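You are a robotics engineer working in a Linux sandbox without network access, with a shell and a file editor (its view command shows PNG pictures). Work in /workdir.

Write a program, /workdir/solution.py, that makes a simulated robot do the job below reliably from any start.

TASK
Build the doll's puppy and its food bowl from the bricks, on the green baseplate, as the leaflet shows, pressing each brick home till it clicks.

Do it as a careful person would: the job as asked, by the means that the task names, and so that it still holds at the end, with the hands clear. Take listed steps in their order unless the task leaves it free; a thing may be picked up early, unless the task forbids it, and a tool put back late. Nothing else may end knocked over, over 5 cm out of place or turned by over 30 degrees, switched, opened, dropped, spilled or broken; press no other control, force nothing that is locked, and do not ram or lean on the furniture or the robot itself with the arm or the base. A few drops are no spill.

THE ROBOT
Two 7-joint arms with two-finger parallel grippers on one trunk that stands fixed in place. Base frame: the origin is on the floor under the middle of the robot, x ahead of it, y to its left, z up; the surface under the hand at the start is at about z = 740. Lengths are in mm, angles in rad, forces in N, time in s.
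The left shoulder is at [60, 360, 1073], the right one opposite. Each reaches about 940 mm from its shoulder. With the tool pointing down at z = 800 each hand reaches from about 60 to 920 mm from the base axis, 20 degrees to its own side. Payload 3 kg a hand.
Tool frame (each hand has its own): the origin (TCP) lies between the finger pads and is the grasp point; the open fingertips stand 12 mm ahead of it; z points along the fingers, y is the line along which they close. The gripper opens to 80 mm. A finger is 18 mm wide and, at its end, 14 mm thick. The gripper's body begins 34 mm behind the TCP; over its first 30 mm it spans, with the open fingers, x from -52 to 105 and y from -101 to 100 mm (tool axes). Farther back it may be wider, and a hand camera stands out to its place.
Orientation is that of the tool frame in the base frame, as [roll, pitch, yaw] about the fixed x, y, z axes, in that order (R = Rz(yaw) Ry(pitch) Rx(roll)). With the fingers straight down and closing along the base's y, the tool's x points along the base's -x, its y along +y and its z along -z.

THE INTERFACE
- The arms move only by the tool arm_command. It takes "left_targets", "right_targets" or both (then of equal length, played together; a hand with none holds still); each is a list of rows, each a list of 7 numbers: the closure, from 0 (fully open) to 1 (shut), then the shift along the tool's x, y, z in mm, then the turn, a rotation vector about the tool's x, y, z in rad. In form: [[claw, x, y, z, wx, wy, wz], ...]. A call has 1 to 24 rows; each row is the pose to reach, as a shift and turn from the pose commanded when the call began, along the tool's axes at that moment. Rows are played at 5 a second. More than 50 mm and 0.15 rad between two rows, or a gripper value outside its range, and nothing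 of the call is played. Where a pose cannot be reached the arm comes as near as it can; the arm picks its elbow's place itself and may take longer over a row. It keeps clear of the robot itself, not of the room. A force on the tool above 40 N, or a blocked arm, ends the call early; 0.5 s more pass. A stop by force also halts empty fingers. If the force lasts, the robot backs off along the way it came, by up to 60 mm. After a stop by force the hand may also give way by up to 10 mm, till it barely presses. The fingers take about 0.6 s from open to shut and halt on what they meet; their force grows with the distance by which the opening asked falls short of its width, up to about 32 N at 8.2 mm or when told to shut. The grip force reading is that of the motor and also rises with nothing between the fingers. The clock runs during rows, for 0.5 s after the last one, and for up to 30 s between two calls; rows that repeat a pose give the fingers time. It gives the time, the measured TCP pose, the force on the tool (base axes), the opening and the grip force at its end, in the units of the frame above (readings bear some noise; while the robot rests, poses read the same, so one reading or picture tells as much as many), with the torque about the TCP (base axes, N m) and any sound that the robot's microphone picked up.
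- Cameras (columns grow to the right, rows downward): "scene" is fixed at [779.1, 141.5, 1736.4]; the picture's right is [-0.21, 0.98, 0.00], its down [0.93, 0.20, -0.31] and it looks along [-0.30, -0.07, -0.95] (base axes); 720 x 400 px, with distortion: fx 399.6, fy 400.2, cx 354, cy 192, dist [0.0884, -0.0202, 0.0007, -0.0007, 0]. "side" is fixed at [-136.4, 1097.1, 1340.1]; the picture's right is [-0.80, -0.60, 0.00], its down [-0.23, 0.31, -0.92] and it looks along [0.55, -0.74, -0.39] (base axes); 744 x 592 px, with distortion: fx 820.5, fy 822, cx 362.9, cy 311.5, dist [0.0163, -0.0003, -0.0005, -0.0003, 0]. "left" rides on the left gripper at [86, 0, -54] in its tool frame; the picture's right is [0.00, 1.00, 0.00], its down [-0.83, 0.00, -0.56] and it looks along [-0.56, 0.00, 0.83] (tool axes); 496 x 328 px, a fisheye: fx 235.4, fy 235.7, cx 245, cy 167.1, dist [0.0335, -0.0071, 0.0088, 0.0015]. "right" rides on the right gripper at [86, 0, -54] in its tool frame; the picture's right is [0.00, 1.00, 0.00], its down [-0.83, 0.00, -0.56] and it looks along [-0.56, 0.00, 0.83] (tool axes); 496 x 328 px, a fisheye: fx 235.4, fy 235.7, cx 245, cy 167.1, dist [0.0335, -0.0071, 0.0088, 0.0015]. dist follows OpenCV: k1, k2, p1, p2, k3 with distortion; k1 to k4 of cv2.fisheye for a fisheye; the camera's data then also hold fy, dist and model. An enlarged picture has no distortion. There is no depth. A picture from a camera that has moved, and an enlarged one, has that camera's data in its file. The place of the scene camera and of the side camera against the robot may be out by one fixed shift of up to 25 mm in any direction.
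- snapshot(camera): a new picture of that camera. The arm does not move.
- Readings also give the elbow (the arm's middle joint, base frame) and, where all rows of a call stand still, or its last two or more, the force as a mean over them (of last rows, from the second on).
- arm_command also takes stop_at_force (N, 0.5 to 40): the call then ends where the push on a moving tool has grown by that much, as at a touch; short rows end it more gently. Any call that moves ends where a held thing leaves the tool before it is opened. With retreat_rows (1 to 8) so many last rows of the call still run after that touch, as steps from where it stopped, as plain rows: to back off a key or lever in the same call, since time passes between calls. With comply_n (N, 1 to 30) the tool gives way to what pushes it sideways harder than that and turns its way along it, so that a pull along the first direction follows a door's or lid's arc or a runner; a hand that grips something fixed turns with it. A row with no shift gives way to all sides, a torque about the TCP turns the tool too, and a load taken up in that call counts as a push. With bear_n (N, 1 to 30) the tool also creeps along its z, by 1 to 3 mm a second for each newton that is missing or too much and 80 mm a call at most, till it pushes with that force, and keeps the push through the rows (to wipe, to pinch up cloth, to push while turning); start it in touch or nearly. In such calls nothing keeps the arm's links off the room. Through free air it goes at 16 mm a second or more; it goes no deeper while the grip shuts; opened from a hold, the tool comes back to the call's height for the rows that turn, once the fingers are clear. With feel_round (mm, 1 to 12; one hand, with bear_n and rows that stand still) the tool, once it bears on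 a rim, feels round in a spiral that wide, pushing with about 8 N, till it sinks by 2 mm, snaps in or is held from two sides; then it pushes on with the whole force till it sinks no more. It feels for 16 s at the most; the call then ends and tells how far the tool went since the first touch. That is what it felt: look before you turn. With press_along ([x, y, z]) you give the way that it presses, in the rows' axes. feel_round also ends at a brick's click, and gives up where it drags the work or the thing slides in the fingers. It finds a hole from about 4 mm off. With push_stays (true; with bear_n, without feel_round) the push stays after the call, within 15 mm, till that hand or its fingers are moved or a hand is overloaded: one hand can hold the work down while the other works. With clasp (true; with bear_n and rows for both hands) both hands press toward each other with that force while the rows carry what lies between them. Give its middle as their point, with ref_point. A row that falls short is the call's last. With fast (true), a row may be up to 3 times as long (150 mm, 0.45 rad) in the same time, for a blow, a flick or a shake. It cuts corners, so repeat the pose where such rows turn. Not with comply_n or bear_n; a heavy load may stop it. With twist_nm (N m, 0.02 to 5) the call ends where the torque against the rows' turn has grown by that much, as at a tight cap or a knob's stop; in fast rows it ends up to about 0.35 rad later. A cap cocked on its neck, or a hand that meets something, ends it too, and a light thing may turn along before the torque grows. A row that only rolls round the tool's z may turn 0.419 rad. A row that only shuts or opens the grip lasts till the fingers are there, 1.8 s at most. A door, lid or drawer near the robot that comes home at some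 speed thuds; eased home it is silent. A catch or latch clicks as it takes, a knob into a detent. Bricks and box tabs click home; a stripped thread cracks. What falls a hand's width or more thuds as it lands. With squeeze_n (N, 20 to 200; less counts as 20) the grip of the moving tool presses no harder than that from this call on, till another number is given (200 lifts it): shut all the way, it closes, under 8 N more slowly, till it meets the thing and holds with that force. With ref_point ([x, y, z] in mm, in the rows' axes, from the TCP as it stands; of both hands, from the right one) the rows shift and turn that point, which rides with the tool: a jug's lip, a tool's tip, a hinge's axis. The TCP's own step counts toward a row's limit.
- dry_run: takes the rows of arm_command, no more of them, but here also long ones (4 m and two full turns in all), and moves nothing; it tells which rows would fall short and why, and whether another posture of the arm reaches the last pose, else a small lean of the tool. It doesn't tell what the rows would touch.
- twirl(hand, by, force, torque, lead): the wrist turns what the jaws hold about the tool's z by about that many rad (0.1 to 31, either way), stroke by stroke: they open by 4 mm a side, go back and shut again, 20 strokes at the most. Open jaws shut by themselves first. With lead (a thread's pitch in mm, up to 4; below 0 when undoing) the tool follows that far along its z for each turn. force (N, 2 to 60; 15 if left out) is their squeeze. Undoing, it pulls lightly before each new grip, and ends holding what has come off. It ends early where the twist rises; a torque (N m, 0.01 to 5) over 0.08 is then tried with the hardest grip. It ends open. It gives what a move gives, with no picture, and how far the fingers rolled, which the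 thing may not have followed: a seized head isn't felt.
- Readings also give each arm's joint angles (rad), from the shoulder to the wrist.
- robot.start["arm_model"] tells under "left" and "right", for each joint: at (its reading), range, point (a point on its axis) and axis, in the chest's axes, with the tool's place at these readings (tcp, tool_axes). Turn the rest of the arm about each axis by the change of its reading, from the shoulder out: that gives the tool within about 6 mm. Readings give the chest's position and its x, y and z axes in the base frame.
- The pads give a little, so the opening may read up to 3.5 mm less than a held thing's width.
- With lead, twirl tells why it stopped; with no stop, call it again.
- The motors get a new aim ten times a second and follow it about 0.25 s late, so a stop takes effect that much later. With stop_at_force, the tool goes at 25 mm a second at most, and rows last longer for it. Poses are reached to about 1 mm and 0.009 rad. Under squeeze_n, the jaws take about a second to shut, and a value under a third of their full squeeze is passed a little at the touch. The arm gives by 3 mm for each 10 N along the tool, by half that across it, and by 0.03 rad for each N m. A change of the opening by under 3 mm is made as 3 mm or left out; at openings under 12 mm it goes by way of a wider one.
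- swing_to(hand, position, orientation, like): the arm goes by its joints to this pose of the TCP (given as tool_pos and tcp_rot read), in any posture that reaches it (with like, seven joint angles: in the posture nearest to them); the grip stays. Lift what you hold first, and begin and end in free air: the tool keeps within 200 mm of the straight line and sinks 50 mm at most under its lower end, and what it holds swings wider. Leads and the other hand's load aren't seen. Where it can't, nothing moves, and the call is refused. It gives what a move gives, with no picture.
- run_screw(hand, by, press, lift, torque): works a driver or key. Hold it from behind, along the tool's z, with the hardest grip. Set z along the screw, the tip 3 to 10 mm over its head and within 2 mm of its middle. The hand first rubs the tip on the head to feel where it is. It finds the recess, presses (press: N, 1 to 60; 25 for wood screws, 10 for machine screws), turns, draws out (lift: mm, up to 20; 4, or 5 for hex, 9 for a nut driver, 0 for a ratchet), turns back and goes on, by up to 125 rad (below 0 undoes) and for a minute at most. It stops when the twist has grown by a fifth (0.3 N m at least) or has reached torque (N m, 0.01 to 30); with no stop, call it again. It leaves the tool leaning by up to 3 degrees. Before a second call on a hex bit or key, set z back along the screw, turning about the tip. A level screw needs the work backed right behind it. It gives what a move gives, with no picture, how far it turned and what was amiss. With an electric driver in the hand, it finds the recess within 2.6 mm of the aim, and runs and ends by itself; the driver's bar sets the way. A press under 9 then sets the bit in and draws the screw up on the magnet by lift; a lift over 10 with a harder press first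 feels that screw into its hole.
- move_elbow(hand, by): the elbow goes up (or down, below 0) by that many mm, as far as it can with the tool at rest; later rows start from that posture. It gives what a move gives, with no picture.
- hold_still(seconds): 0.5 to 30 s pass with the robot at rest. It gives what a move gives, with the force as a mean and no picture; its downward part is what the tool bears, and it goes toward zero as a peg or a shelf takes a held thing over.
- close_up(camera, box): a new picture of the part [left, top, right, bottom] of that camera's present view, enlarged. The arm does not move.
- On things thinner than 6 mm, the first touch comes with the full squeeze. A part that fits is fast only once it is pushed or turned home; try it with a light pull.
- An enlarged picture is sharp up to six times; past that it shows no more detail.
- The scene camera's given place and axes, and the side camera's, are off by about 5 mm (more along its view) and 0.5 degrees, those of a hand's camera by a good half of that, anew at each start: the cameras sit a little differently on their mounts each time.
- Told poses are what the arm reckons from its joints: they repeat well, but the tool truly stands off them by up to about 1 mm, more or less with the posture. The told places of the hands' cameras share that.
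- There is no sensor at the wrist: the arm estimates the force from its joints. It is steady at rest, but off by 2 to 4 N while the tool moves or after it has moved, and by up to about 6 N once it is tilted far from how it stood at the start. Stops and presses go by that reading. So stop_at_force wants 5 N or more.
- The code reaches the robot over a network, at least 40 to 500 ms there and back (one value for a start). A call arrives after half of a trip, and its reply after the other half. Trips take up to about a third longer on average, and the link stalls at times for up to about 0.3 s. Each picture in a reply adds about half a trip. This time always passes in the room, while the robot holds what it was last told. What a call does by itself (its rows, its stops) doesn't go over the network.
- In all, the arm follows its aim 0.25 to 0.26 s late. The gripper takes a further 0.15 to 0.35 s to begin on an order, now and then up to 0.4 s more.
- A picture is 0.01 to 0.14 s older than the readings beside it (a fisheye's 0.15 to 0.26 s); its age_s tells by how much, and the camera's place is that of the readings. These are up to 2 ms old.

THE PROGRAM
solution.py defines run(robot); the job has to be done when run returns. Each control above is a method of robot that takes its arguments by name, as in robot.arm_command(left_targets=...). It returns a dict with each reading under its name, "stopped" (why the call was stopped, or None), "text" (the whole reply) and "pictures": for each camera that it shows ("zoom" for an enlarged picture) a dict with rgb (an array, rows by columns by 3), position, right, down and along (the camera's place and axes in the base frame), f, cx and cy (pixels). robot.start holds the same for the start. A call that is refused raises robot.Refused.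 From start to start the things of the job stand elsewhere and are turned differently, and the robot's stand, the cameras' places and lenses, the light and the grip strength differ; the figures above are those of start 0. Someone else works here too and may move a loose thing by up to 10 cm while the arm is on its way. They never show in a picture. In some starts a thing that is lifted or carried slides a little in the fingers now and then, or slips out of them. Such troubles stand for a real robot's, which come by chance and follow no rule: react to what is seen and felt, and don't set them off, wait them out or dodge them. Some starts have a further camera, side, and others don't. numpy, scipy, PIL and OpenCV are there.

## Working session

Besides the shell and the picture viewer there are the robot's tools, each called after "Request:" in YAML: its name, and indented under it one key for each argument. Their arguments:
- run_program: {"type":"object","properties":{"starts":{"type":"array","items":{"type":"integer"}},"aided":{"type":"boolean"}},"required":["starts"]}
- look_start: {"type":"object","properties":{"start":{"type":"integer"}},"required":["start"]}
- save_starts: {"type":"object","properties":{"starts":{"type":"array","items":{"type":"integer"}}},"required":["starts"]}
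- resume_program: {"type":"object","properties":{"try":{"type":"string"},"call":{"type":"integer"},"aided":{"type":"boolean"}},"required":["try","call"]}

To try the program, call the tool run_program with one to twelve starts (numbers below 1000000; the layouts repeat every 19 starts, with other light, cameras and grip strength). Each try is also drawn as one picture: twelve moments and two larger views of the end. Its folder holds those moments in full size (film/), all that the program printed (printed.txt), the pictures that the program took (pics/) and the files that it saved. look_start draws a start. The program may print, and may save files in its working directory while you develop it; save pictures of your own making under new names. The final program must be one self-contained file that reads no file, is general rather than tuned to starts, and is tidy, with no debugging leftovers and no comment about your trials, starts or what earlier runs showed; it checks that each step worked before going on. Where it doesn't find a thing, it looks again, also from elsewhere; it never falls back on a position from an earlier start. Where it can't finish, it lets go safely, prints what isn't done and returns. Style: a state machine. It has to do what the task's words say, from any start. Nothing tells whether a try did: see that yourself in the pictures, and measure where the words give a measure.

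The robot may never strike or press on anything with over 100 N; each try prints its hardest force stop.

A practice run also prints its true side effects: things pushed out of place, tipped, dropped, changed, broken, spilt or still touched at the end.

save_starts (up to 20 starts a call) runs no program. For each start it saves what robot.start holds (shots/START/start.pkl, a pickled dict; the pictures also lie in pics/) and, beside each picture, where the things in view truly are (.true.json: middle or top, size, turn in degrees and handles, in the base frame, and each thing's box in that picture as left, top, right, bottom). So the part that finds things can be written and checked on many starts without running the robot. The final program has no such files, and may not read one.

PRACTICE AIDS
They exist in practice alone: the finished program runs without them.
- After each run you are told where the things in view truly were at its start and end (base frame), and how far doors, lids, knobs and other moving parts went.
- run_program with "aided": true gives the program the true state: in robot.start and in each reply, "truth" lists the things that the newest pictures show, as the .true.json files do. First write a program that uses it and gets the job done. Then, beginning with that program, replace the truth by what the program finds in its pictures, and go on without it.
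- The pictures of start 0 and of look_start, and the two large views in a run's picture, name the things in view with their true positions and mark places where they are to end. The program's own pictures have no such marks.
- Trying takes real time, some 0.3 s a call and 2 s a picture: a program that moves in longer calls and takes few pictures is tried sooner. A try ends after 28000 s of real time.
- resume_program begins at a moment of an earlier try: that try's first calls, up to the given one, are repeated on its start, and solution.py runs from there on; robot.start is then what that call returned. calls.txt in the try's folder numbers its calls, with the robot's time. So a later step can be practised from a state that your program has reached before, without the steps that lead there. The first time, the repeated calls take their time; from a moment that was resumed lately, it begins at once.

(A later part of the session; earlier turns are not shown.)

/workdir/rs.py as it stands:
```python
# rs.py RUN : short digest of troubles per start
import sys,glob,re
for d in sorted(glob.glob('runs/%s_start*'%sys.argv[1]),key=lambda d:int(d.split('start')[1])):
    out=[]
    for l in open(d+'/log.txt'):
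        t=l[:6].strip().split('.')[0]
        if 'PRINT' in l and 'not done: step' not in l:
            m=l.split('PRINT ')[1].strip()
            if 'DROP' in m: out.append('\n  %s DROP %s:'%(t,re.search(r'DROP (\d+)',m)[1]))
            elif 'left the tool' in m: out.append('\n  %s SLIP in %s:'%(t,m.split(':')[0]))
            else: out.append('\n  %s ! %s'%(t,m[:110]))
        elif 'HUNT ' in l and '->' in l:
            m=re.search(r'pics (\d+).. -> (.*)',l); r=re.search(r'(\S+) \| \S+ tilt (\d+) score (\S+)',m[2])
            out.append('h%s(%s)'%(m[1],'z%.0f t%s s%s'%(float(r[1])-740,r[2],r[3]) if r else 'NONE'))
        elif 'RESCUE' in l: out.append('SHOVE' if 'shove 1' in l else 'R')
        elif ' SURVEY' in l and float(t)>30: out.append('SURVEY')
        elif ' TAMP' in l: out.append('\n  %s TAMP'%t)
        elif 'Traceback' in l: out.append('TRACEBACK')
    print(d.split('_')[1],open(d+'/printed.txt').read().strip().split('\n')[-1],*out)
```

Request:
run_program:
  starts: [19,20,21,22,23,24,25,26,27,28,29,37]
  aided: true

```text
start 19: the program ran to its end; ended at 1028 s after 711 calls; force stops 0; side effects: none; picture: runs/030_start19/film.png
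truly, at the start (base frame, mm): green base plate middle [515.0, -1.0, 745.0], turned -92.0 degrees; white two-by-two brick middle [478.0, -201.0, 752.0], turned -103.0 degrees; white two-by-two brick middle [554.0, 225.0, 752.0], turned -82.0 degrees; orange two-by-two brick middle [575.0, 158.0, 752.0], turned 146.0 degrees; orange two-by-two brick middle [628.0, -25.0, 752.0], turned 45.0 degrees; blue two-by-two brick middle [697.0, 10.0, 752.0], turned 172.0 degrees; yellow two-by-two building tile middle [678.0, -105.0, 743.0], turned 102.0 degrees; white two-by-six building plate middle [660.0, 362.0, 745.0], turned -41.0 degrees; orange two-by-four brick middle [568.0, -157.0, 752.0], turned 1.0 degrees; white two-by-two brick middle [426.0, -96.0, 752.0], turned -166.0 degrees; brown two-by-two building tile middle [531.0, 363.0, 743.0], turned 177.0 degrees; orange two-by-two sloped brick middle [515.0, 282.0, 752.0], turned -138.0 degrees; red two-by-two building plate middle [400.0, 18.0, 745.0], turned -73.0 degrees; white two-by-three brick middle [708.0, 95.0, 752.0], turned -91.0 degrees; orange two-by-four building plate middle [453.0, 204.0, 745.0], turned -159.0 degrees; black one-by-two building tile middle [712.0, 473.0, 743.0], turned 57.0 degrees
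truly, at the end (base frame, mm): green base plate middle [514.0, 1.0, 745.0], turned -91.0 degrees; white two-by-two brick middle [514.0, -15.0, 758.0], turned -1.0 degrees; white two-by-two brick middle [514.0, -15.0, 803.0], turned -91.0 degrees; orange two-by-two brick middle [515.0, 49.0, 777.0], turned -1.0 degrees; orange two-by-two brick middle [514.0, -15.0, 777.0], turned -91.0 degrees; blue two-by-two brick middle [481.0, -63.0, 758.0], turned -1.0 degrees; yellow two-by-two building tile middle [481.0, -63.0, 769.0], turned -91.0 degrees; white two-by-six building plate middle [514.0, 17.0, 790.0], turned -91.0 degrees; orange two-by-four brick middle [514.0, 33.0, 803.0], turned 89.0 degrees; white two-by-two brick middle [515.0, 49.0, 758.0], turned -1.0 degrees; brown two-by-two building tile middle [514.0, 17.0, 814.0], turned 89.0 degrees; orange two-by-two sloped brick middle [515.0, 49.0, 822.0], turned -91.0 degrees; red two-by-two building plate middle [514.0, -16.0, 816.0], turned -1.0 degrees; white two-by-three brick middle [514.0, -24.0, 829.0], turned 89.0 degrees; orange two-by-four building plate middle [514.0, -16.0, 841.0], turned 179.0 degrees; black one-by-two building tile middle [513.0, -40.0, 839.0], turned -1.0 degrees
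built 20 troubles 1 real 1283

start 20: the program ran to its end; ended at 969 s after 719 calls; force stops 0; side effects: none; picture: runs/030_start20/film.png
truly, at the start (base frame, mm): green base plate middle [701.0, -99.0, 745.0], turned -91.0 degrees; white two-by-two brick middle [799.0, -195.0, 752.0], turned 95.0 degrees; white two-by-two brick middle [713.0, 384.0, 752.0], turned -94.0 degrees; orange two-by-two brick middle [590.0, 120.0, 752.0], turned -29.0 degrees; orange two-by-two brick middle [578.0, -89.0, 752.0], turned -51.0 degrees; blue two-by-two brick middle [615.0, 186.0, 752.0], turned 84.0 degrees; yellow two-by-two building tile middle [669.0, -218.0, 743.0], turned 57.0 degrees; white two-by-six building plate middle [789.0, 23.0, 745.0], turned 87.0 degrees; orange two-by-four brick middle [555.0, -387.0, 752.0], turned -165.0 degrees; white two-by-two brick middle [586.0, -229.0, 752.0], turned 7.0 degrees; brown two-by-two building tile middle [781.0, 309.0, 743.0], turned -21.0 degrees; orange two-by-two sloped brick middle [724.0, 151.0, 752.0], turned 95.0 degrees; red two-by-two building plate middle [503.0, 144.0, 745.0], turned 179.0 degrees; white two-by-three brick middle [712.0, 57.0, 752.0], turned -175.0 degrees; orange two-by-four building plate middle [505.0, -201.0, 745.0], turned 173.0 degrees; black one-by-two building tile middle [640.0, 53.0, 743.0], turned 41.0 degrees
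truly, at the end (base frame, mm): green base plate middle [697.0, -100.0, 745.0], turned -91.0 degrees; white two-by-two brick middle [697.0, -116.0, 758.0], turned 179.0 degrees; white two-by-two brick middle [697.0, -116.0, 803.0], turned 179.0 degrees; orange two-by-two brick middle [697.0, -116.0, 854.0], turned 89.0 degrees; orange two-by-two brick middle [697.0, -116.0, 777.0], turned 89.0 degrees; blue two-by-two brick middle [664.0, -163.0, 758.0], turned 89.0 degrees; yellow two-by-two building tile middle [664.0, -163.0, 769.0], turned 179.0 degrees; white two-by-six building plate middle [697.0, -84.0, 790.0], turned -91.0 degrees; orange two-by-four brick middle [697.0, -68.0, 803.0], turned 89.0 degrees; white two-by-two brick middle [697.0, -52.0, 758.0], turned -91.0 degrees; brown two-by-two building tile middle [697.0, -84.0, 814.0], turned -91.0 degrees; orange two-by-two sloped brick middle [697.0, -52.0, 822.0], turned -91.0 degrees; red two-by-two building plate middle [697.0, -116.0, 816.0], turned 179.0 degrees; white two-by-three brick middle [697.0, -124.0, 829.0], turned 89.0 degrees; orange two-by-four building plate middle [697.0, -116.0, 841.0], turned 179.0 degrees; black one-by-two building tile middle [696.0, -140.0, 839.0], turned 180.0 degrees
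built 20 troubles 0 real 1198

start 21: the program ran to its end; ended at 1025 s after 747 calls; force stops 0; side effects: none; picture: runs/030_start21/film.png
truly, at the start (base frame, mm): green base plate middle [711.0, 8.0, 745.0], turned -90.0 degrees; white two-by-two brick middle [771.0, -171.0, 752.0], turned 79.0 degrees; white two-by-two brick middle [856.0, 62.0, 752.0], turned 59.0 degrees; orange two-by-two brick middle [536.0, 121.0, 752.0], turned -6.0 degrees; orange two-by-two brick middle [645.0, -354.0, 752.0], turned 25.0 degrees; blue two-by-two brick middle [781.0, 398.0, 752.0], turned 140.0 degrees; yellow two-by-two building tile middle [667.0, -114.0, 743.0], turned 8.0 degrees; white two-by-six building plate middle [717.0, 308.0, 745.0], turned 63.0 degrees; orange two-by-four brick middle [587.0, -282.0, 752.0], turned 122.0 degrees; white two-by-two brick middle [861.0, -340.0, 752.0], turned 163.0 degrees; brown two-by-two building tile middle [590.0, 309.0, 743.0], turned 139.0 degrees; orange two-by-two sloped brick middle [802.0, 146.0, 752.0], turned 32.0 degrees; red two-by-two building plate middle [608.0, -53.0, 745.0], turned 5.0 degrees; white two-by-three brick middle [539.0, 38.0, 752.0], turned -88.0 degrees; orange two-by-four building plate middle [835.0, -36.0, 745.0], turned 29.0 degrees; black one-by-two building tile middle [617.0, 211.0, 743.0], turned -18.0 degrees
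truly, at the end (base frame, mm): green base plate middle [706.0, 6.0, 745.0], turned -91.0 degrees; white two-by-two brick middle [707.0, 54.0, 758.0], turned 179.0 degrees; white two-by-two brick middle [706.0, -10.0, 803.0], turned -1.0 degrees; orange two-by-two brick middle [707.0, 54.0, 777.0], turned 89.0 degrees; orange two-by-two brick middle [707.0, -10.0, 854.0], turned 179.0 degrees; blue two-by-two brick middle [673.0, -58.0, 758.0], turned -1.0 degrees; yellow two-by-two building tile middle [673.0, -58.0, 769.0], turned -91.0 degrees; white two-by-six building plate middle [707.0, 22.0, 790.0], turned 89.0 degrees; orange two-by-four brick middle [707.0, 38.0, 803.0], turned 89.0 degrees; white two-by-two brick middle [706.0, -10.0, 758.0], turned -91.0 degrees; brown two-by-two building tile middle [707.0, 22.0, 814.0], turned 89.0 degrees; orange two-by-two sloped brick middle [708.0, 54.0, 822.0], turned -91.0 degrees; red two-by-two building plate middle [706.0, -10.0, 816.0], turned 89.0 degrees; white two-by-three brick middle [706.0, -18.0, 829.0], turned -91.0 degrees; orange two-by-four building plate middle [707.0, -10.0, 841.0], turned -1.0 degrees; black one-by-two building tile middle [706.0, -34.0, 839.0], turned -1.0 degrees
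built 20 troubles 1 real 1290

start 22: the program ran to its end; ended at 1238 s after 831 calls; force stops 0; side effects: none; picture: runs/030_start22/film.png
truly, at the start (base frame, mm): green base plate middle [561.0, 52.0, 745.0], turned -89.0 degrees; white two-by-two brick middle [616.0, -233.0, 752.0], turned 124.0 degrees; white two-by-two brick middle [600.0, 183.0, 752.0], turned 162.0 degrees; orange two-by-two brick middle [521.0, 326.0, 752.0], turned -83.0 degrees; orange two-by-two brick middle [467.0, -295.0, 752.0], turned 120.0 degrees; blue two-by-two brick middle [411.0, 144.0, 752.0], turned 130.0 degrees; yellow two-by-two building tile middle [393.0, 79.0, 743.0], turned 33.0 degrees; white two-by-six building plate middle [590.0, 417.0, 745.0], turned 50.0 degrees; orange two-by-four brick middle [466.0, -165.0, 752.0], turned 170.0 degrees; white two-by-two brick middle [428.0, -25.0, 752.0], turned 88.0 degrees; brown two-by-two building tile middle [537.0, 210.0, 743.0], turned -69.0 degrees; orange two-by-two sloped brick middle [402.0, 260.0, 752.0], turned 163.0 degrees; red two-by-two building plate middle [457.0, -239.0, 745.0], turned -92.0 degrees; white two-by-three brick middle [364.0, 404.0, 752.0], turned -78.0 degrees; orange two-by-four building plate middle [654.0, -116.0, 745.0], turned -95.0 degrees; black one-by-two building tile middle [474.0, 254.0, 743.0], turned -171.0 degrees
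truly, at the end (base frame, mm): green base plate middle [560.0, 48.0, 745.0], turned -88.0 degrees; white two-by-two brick middle [561.0, 0.0, 758.0], turned -178.0 degrees; white two-by-two brick middle [559.0, 64.0, 803.0], turned -178.0 degrees; orange two-by-two brick middle [559.0, 64.0, 777.0], turned 2.0 degrees; orange two-by-two brick middle [559.0, 64.0, 854.0], turned -178.0 degrees; blue two-by-two brick middle [590.0, 113.0, 758.0], turned -178.0 degrees; yellow two-by-two building tile middle [590.0, 113.0, 769.0], turned -88.0 degrees; white two-by-six building plate middle [560.0, 32.0, 790.0], turned -88.0 degrees; orange two-by-four brick middle [561.0, 16.0, 803.0], turned 92.0 degrees; white two-by-two brick middle [559.0, 64.0, 758.0], turned 92.0 degrees; brown two-by-two building tile middle [560.0, 32.0, 814.0], turned -88.0 degrees; orange two-by-two sloped brick middle [561.0, 0.0, 822.0], turned 92.0 degrees; red two-by-two building plate middle [559.0, 64.0, 816.0], turned -88.0 degrees; white two-by-three brick middle [559.0, 72.0, 829.0], turned -88.0 degrees; orange two-by-four building plate middle [559.0, 64.0, 841.0], turned 2.0 degrees; black one-by-two building tile middle [559.0, 88.0, 839.0], turned -178.0 degrees
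built 20 troubles 6 real 1549

start 23: the program ran to its end; ended at 774 s after 667 calls; force stops 0; side effects: none; picture: runs/030_start23/film.png
truly, at the start (base frame, mm): green base plate middle [664.0, -47.0, 745.0], turned -92.0 degrees; white two-by-two brick middle [528.0, -53.0, 752.0], turned -128.0 degrees; white two-by-two brick middle [567.0, 64.0, 752.0], turned 70.0 degrees; orange two-by-two brick middle [511.0, 23.0, 752.0], turned 180.0 degrees; orange two-by-two brick middle [686.0, -239.0, 752.0], turned -129.0 degrees; blue two-by-two brick middle [520.0, 220.0, 752.0], turned 164.0 degrees; yellow two-by-two building tile middle [752.0, -297.0, 743.0], turned 8.0 degrees; white two-by-six building plate middle [766.0, 362.0, 745.0], turned -158.0 degrees; orange two-by-four brick middle [582.0, -232.0, 752.0], turned -143.0 degrees; white two-by-two brick middle [536.0, -125.0, 752.0], turned -171.0 degrees; brown two-by-two building tile middle [854.0, 290.0, 743.0], turned 153.0 degrees; orange two-by-two sloped brick middle [606.0, 210.0, 752.0], turned -150.0 degrees; red two-by-two building plate middle [615.0, -371.0, 745.0], turned 129.0 degrees; white two-by-three brick middle [642.0, 273.0, 752.0], turned -30.0 degrees; orange two-by-four building plate middle [773.0, -72.0, 745.0], turned 7.0 degrees; black one-by-two building tile middle [510.0, 100.0, 743.0], turned -120.0 degrees
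truly, at the end (base frame, mm): green base plate middle [659.0, -51.0, 745.0], turned -90.0 degrees; white two-by-two brick middle [659.0, -67.0, 758.0], turned 0.0 degrees; white two-by-two brick middle [659.0, -67.0, 803.0], turned 0.0 degrees; orange two-by-two brick middle [659.0, -67.0, 777.0], turned -90.0 degrees; orange two-by-two brick middle [659.0, -67.0, 854.0], turned 0.0 degrees; blue two-by-two brick middle [626.0, -115.0, 758.0], turned -90.0 degrees; yellow two-by-two building tile middle [626.0, -115.0, 769.0], turned 180.0 degrees; white two-by-six building plate middle [659.0, -35.0, 790.0], turned 90.0 degrees; orange two-by-four brick middle [659.0, -19.0, 803.0], turned -90.0 degrees; white two-by-two brick middle [659.0, -3.0, 758.0], turned 90.0 degrees; brown two-by-two building tile middle [659.0, -35.0, 814.0], turned 90.0 degrees; orange two-by-two sloped brick middle [659.0, -3.0, 822.0], turned -90.0 degrees; red two-by-two building plate middle [659.0, -67.0, 816.0], turned 180.0 degrees; white two-by-three brick middle [659.0, -75.0, 829.0], turned -90.0 degrees; orange two-by-four building plate middle [659.0, -67.0, 867.0], turned 0.0 degrees; black one-by-two building tile middle [659.0, -91.0, 839.0], turned 180.0 degrees
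built 20 troubles 0 real 1036

start 24: the program ran to its end; ended at 1062 s after 739 calls; force stops 0; side effects: none; picture: runs/030_start24/film.png
truly, at the start (base frame, mm): green base plate middle [579.0, -84.0, 745.0], turned -92.0 degrees; white two-by-two brick middle [480.0, -321.0, 752.0], turned 12.0 degrees; white two-by-two brick middle [513.0, 110.0, 752.0], turned 133.0 degrees; orange two-by-two brick middle [700.0, -58.0, 752.0], turned 170.0 degrees; orange two-by-two brick middle [610.0, -325.0, 752.0], turned -112.0 degrees; blue two-by-two brick middle [723.0, 328.0, 752.0], turned 64.0 degrees; yellow two-by-two building tile middle [695.0, -308.0, 743.0], turned -28.0 degrees; white two-by-six building plate middle [666.0, 206.0, 745.0], turned -104.0 degrees; orange two-by-four brick middle [566.0, 49.0, 752.0], turned 14.0 degrees; white two-by-two brick middle [626.0, -426.0, 752.0], turned 161.0 degrees; brown two-by-two building tile middle [447.0, 167.0, 743.0], turned -165.0 degrees; orange two-by-two sloped brick middle [467.0, 19.0, 752.0], turned -146.0 degrees; red two-by-two building plate middle [520.0, -487.0, 745.0], turned 72.0 degrees; white two-by-three brick middle [583.0, -227.0, 752.0], turned 15.0 degrees; orange two-by-four building plate middle [720.0, -192.0, 745.0], turned -25.0 degrees; black one-by-two building tile middle [450.0, 85.0, 743.0], turned -3.0 degrees
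truly, at the end (base frame, mm): green base plate middle [575.0, -79.0, 745.0], turned -92.0 degrees; white two-by-two brick middle [577.0, -31.0, 758.0], turned 178.0 degrees; white two-by-two brick middle [575.0, -95.0, 758.0], turned -2.0 degrees; orange two-by-two brick middle [575.0, -95.0, 854.0], turned -2.0 degrees; orange two-by-two brick middle [575.0, -95.0, 777.0], turned 88.0 degrees; blue two-by-two brick middle [541.0, -142.0, 758.0], turned -92.0 degrees; yellow two-by-two building tile middle [541.0, -142.0, 769.0], turned 178.0 degrees; white two-by-six building plate middle [576.0, -63.0, 790.0], turned -92.0 degrees; orange two-by-four brick middle [576.0, -47.0, 803.0], turned -92.0 degrees; white two-by-two brick middle [575.0, -95.0, 803.0], turned -92.0 degrees; brown two-by-two building tile middle [576.0, -63.0, 814.0], turned 88.0 degrees; orange two-by-two sloped brick middle [577.0, -31.0, 822.0], turned -92.0 degrees; red two-by-two building plate middle [575.0, -95.0, 816.0], turned 178.0 degrees; white two-by-three brick middle [575.0, -103.0, 829.0], turned -92.0 degrees; orange two-by-four building plate middle [575.0, -95.0, 867.0], turned 178.0 degrees; black one-by-two building tile middle [574.0, -119.0, 839.0], turned -2.0 degrees
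built 20 troubles 1 real 1281

start 25: the program ran to its end; ended at 952 s after 681 calls; force stops 0; side effects: none; picture: runs/030_start25/film.png
truly, at the start (base frame, mm): green base plate middle [561.0, 52.0, 745.0], turned -89.0 degrees; white two-by-two brick middle [684.0, -121.0, 752.0], turned -3.0 degrees; white two-by-two brick middle [653.0, 372.0, 752.0], turned -144.0 degrees; orange two-by-two brick middle [535.0, 354.0, 752.0], turned 45.0 degrees; orange two-by-two brick middle [568.0, -201.0, 752.0], turned -146.0 degrees; blue two-by-two brick middle [441.0, 56.0, 752.0], turned 61.0 degrees; yellow two-by-two building tile middle [468.0, -37.0, 743.0], turned 84.0 degrees; white two-by-six building plate middle [628.0, 267.0, 745.0], turned -22.0 degrees; orange two-by-four brick middle [686.0, -36.0, 752.0], turned -65.0 degrees; white two-by-two brick middle [640.0, -219.0, 752.0], turned -44.0 degrees; brown two-by-two building tile middle [534.0, 237.0, 743.0], turned -123.0 degrees; orange two-by-two sloped brick middle [652.0, 53.0, 752.0], turned 140.0 degrees; red two-by-two building plate middle [450.0, 196.0, 745.0], turned 168.0 degrees; white two-by-three brick middle [508.0, 429.0, 752.0], turned 155.0 degrees; orange two-by-four building plate middle [418.0, -143.0, 745.0], turned -89.0 degrees; black one-by-two building tile middle [551.0, 180.0, 743.0], turned -71.0 degrees
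truly, at the end (base frame, mm): green base plate middle [559.0, 49.0, 745.0], turned -89.0 degrees; white two-by-two brick middle [559.0, 65.0, 803.0], turned 91.0 degrees; white two-by-two brick middle [558.0, 65.0, 758.0], turned -89.0 degrees; orange two-by-two brick middle [560.0, 1.0, 777.0], turned 91.0 degrees; orange two-by-two brick middle [559.0, 65.0, 854.0], turned -88.0 degrees; blue two-by-two brick middle [589.0, 113.0, 758.0], turned 91.0 degrees; yellow two-by-two building tile middle [589.0, 113.0, 769.0], turned 91.0 degrees; white two-by-six building plate middle [559.0, 33.0, 790.0], turned -89.0 degrees; orange two-by-four brick middle [560.0, 17.0, 803.0], turned -89.0 degrees; white two-by-two brick middle [560.0, 1.0, 758.0], turned 1.0 degrees; brown two-by-two building tile middle [559.0, 33.0, 814.0], turned -179.0 degrees; orange two-by-two sloped brick middle [560.0, 1.0, 822.0], turned 91.0 degrees; red two-by-two building plate middle [559.0, 65.0, 816.0], turned 91.0 degrees; white two-by-three brick middle [559.0, 73.0, 828.0], turned 91.0 degrees; orange two-by-four building plate middle [559.0, 65.0, 841.0], turned 2.0 degrees; black one-by-two building tile middle [558.0, 89.0, 839.0], turned -179.0 degrees
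built 20 troubles 2 real 1180

start 26: the program ran to its end; ended at 875 s after 776 calls; force stops 0; side effects: none; picture: runs/030_start26/film.png
truly, at the start (base frame, mm): green base plate middle [667.0, 80.0, 745.0], turned 91.0 degrees; white two-by-two brick middle [423.0, 1.0, 752.0], turned 27.0 degrees; white two-by-two brick middle [581.0, 165.0, 752.0], turned 90.0 degrees; orange two-by-two brick middle [712.0, 253.0, 752.0], turned 151.0 degrees; orange two-by-two brick middle [580.0, -103.0, 752.0], turned -102.0 degrees; blue two-by-two brick middle [548.0, 97.0, 752.0], turned 118.0 degrees; yellow two-by-two building tile middle [450.0, -224.0, 743.0], turned 179.0 degrees; white two-by-six building plate middle [450.0, 272.0, 745.0], turned -56.0 degrees; orange two-by-four brick middle [597.0, -218.0, 752.0], turned -97.0 degrees; white two-by-two brick middle [566.0, -45.0, 752.0], turned 93.0 degrees; brown two-by-two building tile middle [563.0, 253.0, 743.0], turned 15.0 degrees; orange two-by-two sloped brick middle [842.0, 315.0, 752.0], turned 121.0 degrees; red two-by-two building plate middle [657.0, -72.0, 745.0], turned 139.0 degrees; white two-by-three brick middle [611.0, 415.0, 752.0], turned -47.0 degrees; orange two-by-four building plate middle [472.0, -148.0, 745.0], turned 74.0 degrees; black one-by-two building tile middle [643.0, 252.0, 743.0], turned 138.0 degrees
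truly, at the end (base frame, mm): green base plate middle [664.0, 81.0, 745.0], turned 93.0 degrees; white two-by-two brick middle [663.0, 97.0, 803.0], turned 93.0 degrees; white two-by-two brick middle [666.0, 33.0, 758.0], turned 93.0 degrees; orange two-by-two brick middle [663.0, 97.0, 854.0], turned -177.0 degrees; orange two-by-two brick middle [666.0, 33.0, 777.0], turned -87.0 degrees; blue two-by-two brick middle [693.0, 146.0, 758.0], turned -87.0 degrees; yellow two-by-two building tile middle [693.0, 146.0, 769.0], turned -87.0 degrees; white two-by-six building plate middle [665.0, 65.0, 790.0], turned -87.0 degrees; orange two-by-four brick middle [665.0, 49.0, 803.0], turned -87.0 degrees; white two-by-two brick middle [663.0, 97.0, 758.0], turned -177.0 degrees; brown two-by-two building tile middle [665.0, 65.0, 814.0], turned 3.0 degrees; orange two-by-two sloped brick middle [666.0, 33.0, 822.0], turned 93.0 degrees; red two-by-two building plate middle [663.0, 97.0, 816.0], turned -177.0 degrees; white two-by-three brick middle [663.0, 105.0, 829.0], turned -87.0 degrees; orange two-by-four building plate middle [663.0, 97.0, 841.0], turned -177.0 degrees; black one-by-two building tile middle [662.0, 121.0, 839.0], turned -177.0 degrees
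built 20 troubles 0 real 1132

start 27: the program ran to its end; ended at 837 s after 681 calls; force stops 0; side effects: none; picture: runs/030_start27/film.png
truly, at the start (base frame, mm): green base plate middle [703.0, 174.0, 745.0], turned 174.0 degrees; white two-by-two brick middle [572.0, -162.0, 752.0], turned 76.0 degrees; white two-by-two brick middle [614.0, 272.0, 752.0], turned 71.0 degrees; orange two-by-two brick middle [584.0, 94.0, 752.0], turned -164.0 degrees; orange two-by-two brick middle [496.0, 85.0, 752.0], turned 109.0 degrees; blue two-by-two brick middle [735.0, 449.0, 752.0], turned 46.0 degrees; yellow two-by-two building tile middle [586.0, -330.0, 743.0], turned -126.0 degrees; white two-by-six building plate middle [622.0, 441.0, 745.0], turned 148.0 degrees; orange two-by-four brick middle [853.0, -199.0, 752.0], turned -73.0 degrees; white two-by-two brick middle [575.0, -58.0, 752.0], turned 156.0 degrees; brown two-by-two building tile middle [694.0, 334.0, 743.0], turned -16.0 degrees; orange two-by-two sloped brick middle [532.0, 374.0, 752.0], turned 126.0 degrees; red two-by-two building plate middle [666.0, -204.0, 745.0], turned 168.0 degrees; white two-by-three brick middle [615.0, 31.0, 752.0], turned -160.0 degrees; orange two-by-four building plate middle [691.0, -66.0, 745.0], turned -162.0 degrees; black one-by-two building tile middle [672.0, 271.0, 743.0], turned 126.0 degrees
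truly, at the end (base frame, mm): green base plate middle [699.0, 173.0, 745.0], turned 175.0 degrees; white two-by-two brick middle [683.0, 175.0, 803.0], turned 175.0 degrees; white two-by-two brick middle [746.0, 169.0, 758.0], turned 85.0 degrees; orange two-by-two brick middle [683.0, 175.0, 777.0], turned -95.0 degrees; orange two-by-two brick middle [746.0, 169.0, 777.0], turned 175.0 degrees; blue two-by-two brick middle [637.0, 211.0, 758.0], turned 175.0 degrees; yellow two-by-two building tile middle [637.0, 211.0, 769.0], turned -95.0 degrees; white two-by-six building plate middle [715.0, 172.0, 790.0], turned 175.0 degrees; orange two-by-four brick middle [731.0, 171.0, 803.0], turned -5.0 degrees; white two-by-two brick middle [683.0, 175.0, 758.0], turned -95.0 degrees; brown two-by-two building tile middle [715.0, 172.0, 814.0], turned -5.0 degrees; orange two-by-two sloped brick middle [747.0, 169.0, 822.0], turned 175.0 degrees; red two-by-two building plate middle [683.0, 175.0, 816.0], turned -5.0 degrees; white two-by-three brick middle [675.0, 175.0, 829.0], turned -5.0 degrees; orange two-by-four building plate middle [683.0, 175.0, 841.0], turned 85.0 degrees; black one-by-two building tile middle [659.0, 177.0, 840.0], turned 85.0 degrees
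built 20 troubles 0 real 1065

start 28: the program ran to its end; ended at 922 s after 731 calls; force stops 0; side effects: none; picture: runs/030_start28/film.png
truly, at the start (base frame, mm): green base plate middle [620.0, 115.0, 745.0], turned 8.0 degrees; white two-by-two brick middle [718.0, -218.0, 752.0], turned 48.0 degrees; white two-by-two brick middle [612.0, 299.0, 752.0], turned -117.0 degrees; orange two-by-two brick middle [681.0, 267.0, 752.0], turned -10.0 degrees; orange two-by-two brick middle [567.0, -80.0, 752.0], turned 83.0 degrees; blue two-by-two brick middle [673.0, -57.0, 752.0], turned 39.0 degrees; yellow two-by-two building tile middle [497.0, 61.0, 743.0], turned 113.0 degrees; white two-by-six building plate middle [742.0, 313.0, 745.0], turned -91.0 degrees; orange two-by-four brick middle [724.0, -132.0, 752.0], turned -58.0 degrees; white two-by-two brick middle [781.0, -35.0, 752.0], turned -74.0 degrees; brown two-by-two building tile middle [540.0, 490.0, 743.0], turned -84.0 degrees; orange two-by-two sloped brick middle [766.0, 146.0, 752.0], turned -87.0 degrees; red two-by-two building plate middle [505.0, -285.0, 745.0], turned 179.0 degrees; white two-by-three brick middle [647.0, 21.0, 752.0], turned 179.0 degrees; orange two-by-four building plate middle [769.0, 71.0, 745.0], turned -103.0 degrees; black one-by-two building tile middle [492.0, 337.0, 743.0], turned 25.0 degrees
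truly, at the end (base frame, mm): green base plate middle [617.0, 112.0, 745.0], turned 10.0 degrees; white two-by-two brick middle [601.0, 110.0, 758.0], turned -170.0 degrees; white two-by-two brick middle [664.0, 120.0, 758.0], turned -80.0 degrees; orange two-by-two brick middle [664.0, 120.0, 777.0], turned 10.0 degrees; orange two-by-two brick middle [601.0, 110.0, 777.0], turned -170.0 degrees; blue two-by-two brick middle [548.0, 133.0, 758.0], turned -171.0 degrees; yellow two-by-two building tile middle [548.0, 133.0, 769.0], turned -81.0 degrees; white two-by-six building plate middle [633.0, 115.0, 790.0], turned 10.0 degrees; orange two-by-four brick middle [648.0, 118.0, 803.0], turned 10.0 degrees; white two-by-two brick middle [601.0, 110.0, 803.0], turned -80.0 degrees; brown two-by-two building tile middle [633.0, 115.0, 814.0], turned 10.0 degrees; orange two-by-two sloped brick middle [664.0, 120.0, 822.0], turned -170.0 degrees; red two-by-two building plate middle [601.0, 110.0, 816.0], turned -80.0 degrees; white two-by-three brick middle [593.0, 109.0, 829.0], turned -170.0 degrees; orange two-by-four building plate middle [601.0, 110.0, 841.0], turned 100.0 degrees; black one-by-two building tile middle [577.0, 106.0, 839.0], turned 100.0 degrees
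built 20 troubles 2 real 1183

start 29: the program ran to its end; ended at 1113 s after 776 calls; force stops 0; side effects: none; picture: runs/030_start29/film.png
truly, at the start (base frame, mm): green base plate middle [536.0, -84.0, 745.0], turned 166.0 degrees; white two-by-two brick middle [664.0, -91.0, 752.0], turned 108.0 degrees; white two-by-two brick middle [562.0, 366.0, 752.0], turned -131.0 degrees; orange two-by-two brick middle [636.0, 87.0, 752.0], turned -145.0 degrees; orange two-by-two brick middle [480.0, -365.0, 752.0], turned 31.0 degrees; blue two-by-two brick middle [687.0, 169.0, 752.0], turned 0.0 degrees; yellow two-by-two building tile middle [540.0, -262.0, 743.0], turned 120.0 degrees; white two-by-six building plate middle [511.0, 281.0, 745.0], turned 144.0 degrees; orange two-by-four brick middle [447.0, -211.0, 752.0], turned 160.0 degrees; white two-by-two brick middle [695.0, -281.0, 752.0], turned 163.0 degrees; brown two-by-two building tile middle [500.0, 199.0, 743.0], turned -40.0 degrees; orange two-by-two sloped brick middle [463.0, 38.0, 752.0], turned 7.0 degrees; red two-by-two building plate middle [403.0, -101.0, 745.0], turned -83.0 degrees; white two-by-three brick middle [557.0, 35.0, 752.0], turned 10.0 degrees; orange two-by-four building plate middle [635.0, -398.0, 745.0], turned -38.0 degrees; black one-by-two building tile middle [500.0, 131.0, 743.0], turned -100.0 degrees
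truly, at the end (base frame, mm): green base plate middle [533.0, -85.0, 745.0], turned 166.0 degrees; white two-by-two brick middle [580.0, -96.0, 758.0], turned -104.0 degrees; white two-by-two brick middle [518.0, -81.0, 758.0], turned -103.0 degrees; orange two-by-two brick middle [518.0, -81.0, 854.0], turned -104.0 degrees; orange two-by-two brick middle [580.0, -96.0, 777.0], turned 166.0 degrees; blue two-by-two brick middle [479.0, -38.0, 758.0], turned -13.0 degrees; yellow two-by-two building tile middle [479.0, -38.0, 769.0], turned -104.0 degrees; white two-by-six building plate middle [549.0, -88.0, 790.0], turned 166.0 degrees; orange two-by-four brick middle [564.0, -92.0, 803.0], turned 166.0 degrees; white two-by-two brick middle [518.0, -81.0, 803.0], turned -104.0 degrees; brown two-by-two building tile middle [549.0, -88.0, 814.0], turned -14.0 degrees; orange two-by-two sloped brick middle [580.0, -96.0, 822.0], turned 167.0 degrees; red two-by-two building plate middle [518.0, -81.0, 816.0], turned 76.0 degrees; white two-by-three brick middle [510.0, -79.0, 829.0], turned -14.0 degrees; orange two-by-four building plate middle [518.0, -81.0, 867.0], turned 76.0 degrees; black one-by-two building tile middle [495.0, -75.0, 839.0], turned -104.0 degrees
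built 20 troubles 2 real 1524

start 37: the program ran to its end; ended at 1035 s after 727 calls; force stops 0; side effects: none; picture: runs/030_start37/film.png
truly, at the start (base frame, mm): green base plate middle [692.0, 90.0, 745.0], turned -97.0 degrees; white two-by-two brick middle [653.0, -282.0, 752.0], turned -2.0 degrees; white two-by-two brick middle [656.0, 219.0, 752.0], turned 70.0 degrees; orange two-by-two brick middle [599.0, 427.0, 752.0], turned 169.0 degrees; orange two-by-two brick middle [658.0, -57.0, 752.0], turned -6.0 degrees; blue two-by-two brick middle [784.0, 162.0, 752.0], turned -103.0 degrees; yellow two-by-two building tile middle [840.0, 65.0, 743.0], turned 75.0 degrees; white two-by-six building plate middle [667.0, 393.0, 745.0], turned -75.0 degrees; orange two-by-four brick middle [563.0, -40.0, 752.0], turned -60.0 degrees; white two-by-two brick middle [570.0, -163.0, 752.0], turned -122.0 degrees; brown two-by-two building tile middle [938.0, 336.0, 743.0], turned -169.0 degrees; orange two-by-two sloped brick middle [794.0, 221.0, 752.0], turned 134.0 degrees; red two-by-two building plate middle [778.0, -242.0, 745.0], turned 39.0 degrees; white two-by-three brick middle [559.0, 102.0, 752.0], turned 75.0 degrees; orange two-by-four building plate middle [812.0, -162.0, 745.0], turned -35.0 degrees; black one-by-two building tile middle [549.0, 400.0, 743.0], turned 39.0 degrees
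truly, at the end (base frame, mm): green base plate middle [686.0, 94.0, 745.0], turned -97.0 degrees; white two-by-two brick middle [684.0, 78.0, 803.0], turned -7.0 degrees; white two-by-two brick middle [692.0, 141.0, 758.0], turned -97.0 degrees; orange two-by-two brick middle [692.0, 141.0, 777.0], turned -7.0 degrees; orange two-by-two brick middle [684.0, 78.0, 777.0], turned 83.0 degrees; blue two-by-two brick middle [647.0, 34.0, 758.0], turned 83.0 degrees; yellow two-by-two building tile middle [647.0, 34.0, 769.0], turned -97.0 degrees; white two-by-six building plate middle [688.0, 110.0, 790.0], turned -97.0 degrees; orange two-by-four brick middle [690.0, 125.0, 803.0], turned -97.0 degrees; white two-by-two brick middle [684.0, 78.0, 758.0], turned -97.0 degrees; brown two-by-two building tile middle [688.0, 110.0, 814.0], turned 173.0 degrees; orange two-by-two sloped brick middle [692.0, 141.0, 822.0], turned -97.0 degrees; red two-by-two building plate middle [685.0, 78.0, 816.0], turned 83.0 degrees; white two-by-three brick middle [684.0, 70.0, 829.0], turned -97.0 degrees; orange two-by-four building plate middle [685.0, 78.0, 841.0], turned -6.0 degrees; black one-by-two building tile middle [682.0, 54.0, 839.0], turned -7.0 degrees
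built 20 troubles 2 real 1231
```

```bash
cd /workdir && python3 rs.py 030 2>&1 | head -120
```

```text
start19 built 20 troubles 1 real 1283 
  887 SLIP in approach: h237(z0 t0 s0.74)
start20 built 20 troubles 0 real 1198 h52(NONE) h56(z0 t0 s0.73)
start21 built 20 troubles 1 real 1290 
  847 SLIP in approach: h226(z0 t0 s0.74) 
  939 TAMP
start22 built 20 troubles 6 real 1549 
  46 SLIP in approach: h34(z0 t0 s0.67) 
  299 SLIP in approach: h97(z0 t0 s0.63) 
  449 ! reach: the orange 2x4 brick is not where it was 
  722 SLIP in approach: h198(z10 t180 s0.78) R h202(z16 t89 s0.60) R h206(z0 t0 s0.71)
start23 built 20 troubles 0 real 1036
start24 built 20 troubles 1 real 1281 
  176 SLIP in approach: h78(z0 t0 s0.78) 
  1000 TAMP
start25 built 20 troubles 2 real 1180 
  124 ! reach: the orange 2x2 brick is not where it was 
  653 SLIP in set_down: h182(z0 t0 s0.77)
start26 built 20 troubles 0 real 1132 
  270 TAMP
start27 built 20 troubles 0 real 1065
start28 built 20 troubles 2 real 1183 
  70 ! reach: the white 2x2 brick is not where it was
start29 built 20 troubles 2 real 1524 
  658 SLIP in approach: h202(NONE) h206(NONE) h210(NONE) h214(NONE) h218(z9 t92 s0.46) R h222(z0 t0 s0.75)
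start37 built 20 troubles 2 real 1231 
  570 ! reach: the red 2x2 plate is not where it was 
  660 TAMP
```

```bash
cd /workdir && python3 pst.py 030 2>&1 | tail -30; wc -l src/*.py; cat build.sh; ls runs | tail -20
```

```text
19 14 retry 2 F [ 7.2  8.4  9.6 13.1]
0 0.3 141 3
0.3 0.5 66 6
0.5 0.7 28 6
0.7 0.9 17 5
0.9 1.2 7 1
1.2 9 2 2
030_start20 709.4 14 ALIGN [-0.16  1.19] [(0.8, 3.3), (3.1, 3.7), (5.2, 3.7), (8.0, 3.6), (9.6, 3.7), (3.2, 3.7), (-0.7, 5.6)] [3.5, 3.7, 5.6]
030_start21 569.6 12 ALIGN [-0.3 -0.2] [(1.9, 4.8), (9.0, 4.9), (14.5, 4.8), (16.1, 4.8), (4.0, 4.8), (0.2, 4.9)] [4.9, 4.8, 4.8]
030_start21 671.5 14 ALIGN [-0.43 -0.04] [(3.6, 5.0), (7.2, 4.7), (8.5, 4.7), (11.6, 4.7), (13.3, 4.7), (4.2, 4.7), (2.2, 4.7)] [5.0, 4.8, 4.7]
030_start21 923.3 18 RELEASE [ 0.56 -0.07] [(3.4, 4.4), (8.3, 3.1), (14.4, 2.5), (20.0, 2.0), (21.8, 0.2), (26.9, 0.1), (28.4, -0.1), (3.8, -0.8)] [3.6, 0.8]
030_start22 114.8 0 ALIGN [-0.77  0.13] [(3.7, 5.4), (11.8, 4.9), (16.3, 4.9), (2.2, 4.7), (-0.6, 5.4)] [5.0, 4.7, 5.5]
030_start22 603.2 10 ALIGN [0.36 0.67] [(2.2, 4.1), (9.2, 3.9), (16.6, 3.8), (2.5, 3.7), (-1.3, 5.4)] [3.9, 3.7, 5.6]
030_start23 277.6 6 ALIGN [-0.16 -0.73] [(4.6, 4.6), (10.8, 4.7), (17.8, 4.7), (24.5, 4.6), (26.2, 4.6), (4.0, 4.8), (-0.5, 5.5)] [4.7, 4.7, 5.8]
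030_start24 986.9 18 RELEASE [0.62 0.03] [(2.7, 3.7), (10.2, 3.1), (16.4, 2.3), (20.9, 0.5), (23.4, -2.1), (4.4, -1.9)] [3.5, 1.0]
030_start26 119.8 1 ALIGN [-0.27  0.54] [(3.9, 5.0), (9.9, 5.0), (15.3, 4.8), (18.8, 4.6), (4.6, 4.9), (1.1, 5.7)] [5.1, 5.1, 5.8]
030_start26 162.6 2 ALIGN [-0.08  0.32] [(4.6, 4.7), (10.0, 3.8), (17.3, 3.8), (19.2, 3.9), (5.1, 3.9), (2.3, 4.2)] [3.8, 3.7, 4.6]
030_start26 205.8 3 ALIGN [ 0.39 -0.14] [(4.9, 3.8), (11.8, 3.7), (18.3, 3.7), (20.1, 3.7), (6.8, 3.7), (3.1, 4.3)] [3.7, 3.5, 4.1]
030_start26 304.0 5 ALIGN [-0.36  0.61] [(2.5, 5.3), (9.8, 5.3), (16.8, 5.2), (2.1, 5.3), (-1.7, 4.5)] [5.2, 5.1, 3.8]
030_start26 667.3 15 ALIGN [-0.27 -0.28] [(1.8, 4.7), (8.1, 4.5), (15.7, 4.6), (2.0, 4.4), (-1.8, 5.3)] [4.5, 4.8, 5.4]
030_start26 851.7 19 ALIGN [-0.72  0.78] [(2.0, 4.6), (7.5, 5.0), (15.0, 5.2), (2.7, 5.2), (0.3, 5.3)] [5.0, 5.0, 5.3]
030_start27 223.2 5 ALIGN [-0.05  1.22] [(3.2, 4.8), (9.2, 4.6), (14.5, 4.5), (16.0, 4.5), (3.6, 4.4), (1.0, 4.4)] [4.6, 4.5, 4.4]
030_start28 425.6 9 ALIGN [ 0.44 -0.03] [(3.6, 3.8), (11.6, 3.4), (17.0, 3.2), (5.6, 3.3), (0.2, 4.6)] [3.8, 3.5, 4.5]
030_start28 843.3 18 ALIGN [-0.14  0.29] [(2.7, 4.5), (8.9, 4.4), (15.8, 4.5), (22.4, 4.4), (26.9, 4.4), (4.0, 4.7), (-0.5, 5.5)] [4.5, 4.6, 4.7]
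030_start28 899.3 19 ALIGN [ 1.78 -0.96] [(5.0, 4.4), (12.5, 3.4), (17.9, 3.3), (5.0, 3.5), (1.2, 3.5)] [3.4, 3.5, 3.6]
030_start29 135.7 2 ALIGN [ 0.04 -0.33] [(2.5, 3.6), (11.5, 3.6), (18.0, 3.4), (5.4, 3.6), (-0.4, 5.4)] [3.8, 3.7, 5.3]
030_start29 363.7 8 ALIGN [ 0.02 -0.78] [(4.1, 4.0), (12.9, 3.7), (20.6, 3.8), (6.0, 3.9), (1.3, 5.5)] [4.1, 4.1, 5.7]
030_start29 626.0 15 ALIGN [ 0.08 -0.02] [(5.6, 4.6), (13.6, 5.1), (18.5, 5.0), (4.1, 5.2), (1.8, 4.9)] [4.8, 4.9, 4.9]
030_start37 153.1 2 ALIGN [ 0.57 -0.08] [(4.0, 3.3), (11.7, 3.9), (16.5, 3.4), (18.6, 3.2), (6.1, 3.5), (0.4, 4.4)] [3.7, 3.4, 4.5]
030_start37 539.6 9 ALIGN [ 0.8  -0.15] [(4.7, 3.3), (10.6, 3.0), (17.1, 3.0), (4.9, 3.1), (0.5, 5.1)] [3.1, 3.1, 5.3]
   299 src/a_model.py
   203 src/b_vision.py
   281 src/c_finding.py
   142 src/c_strays.py
   223 src/d_arm.py
   458 src/e_planning.py
   495 src/f_builder.py
   115 src/z_dev.py
  2216 total
#!/bin/bash
# build.sh final | build.sh [experiment.py]
cd /workdir
if [ "$1" = final ]; then cat src/[a-y]_*.py > solution.py
else cat src/[a-y]_*.py > solution.py; sed "/^#EXPERIMENT/r ${1:-/dev/null}" src/z_dev.py >> solution.py; fi
python3 -m py_compile solution.py && wc -l solution.py
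028_start14
028_start15
028_start16
028_start17
028_start2
028_start8
028_start9
029_start14
030_start19
030_start20
030_start21
030_start22
030_start23
030_start24
030_start25
030_start26
030_start27
030_start28
030_start29
030_start37
```

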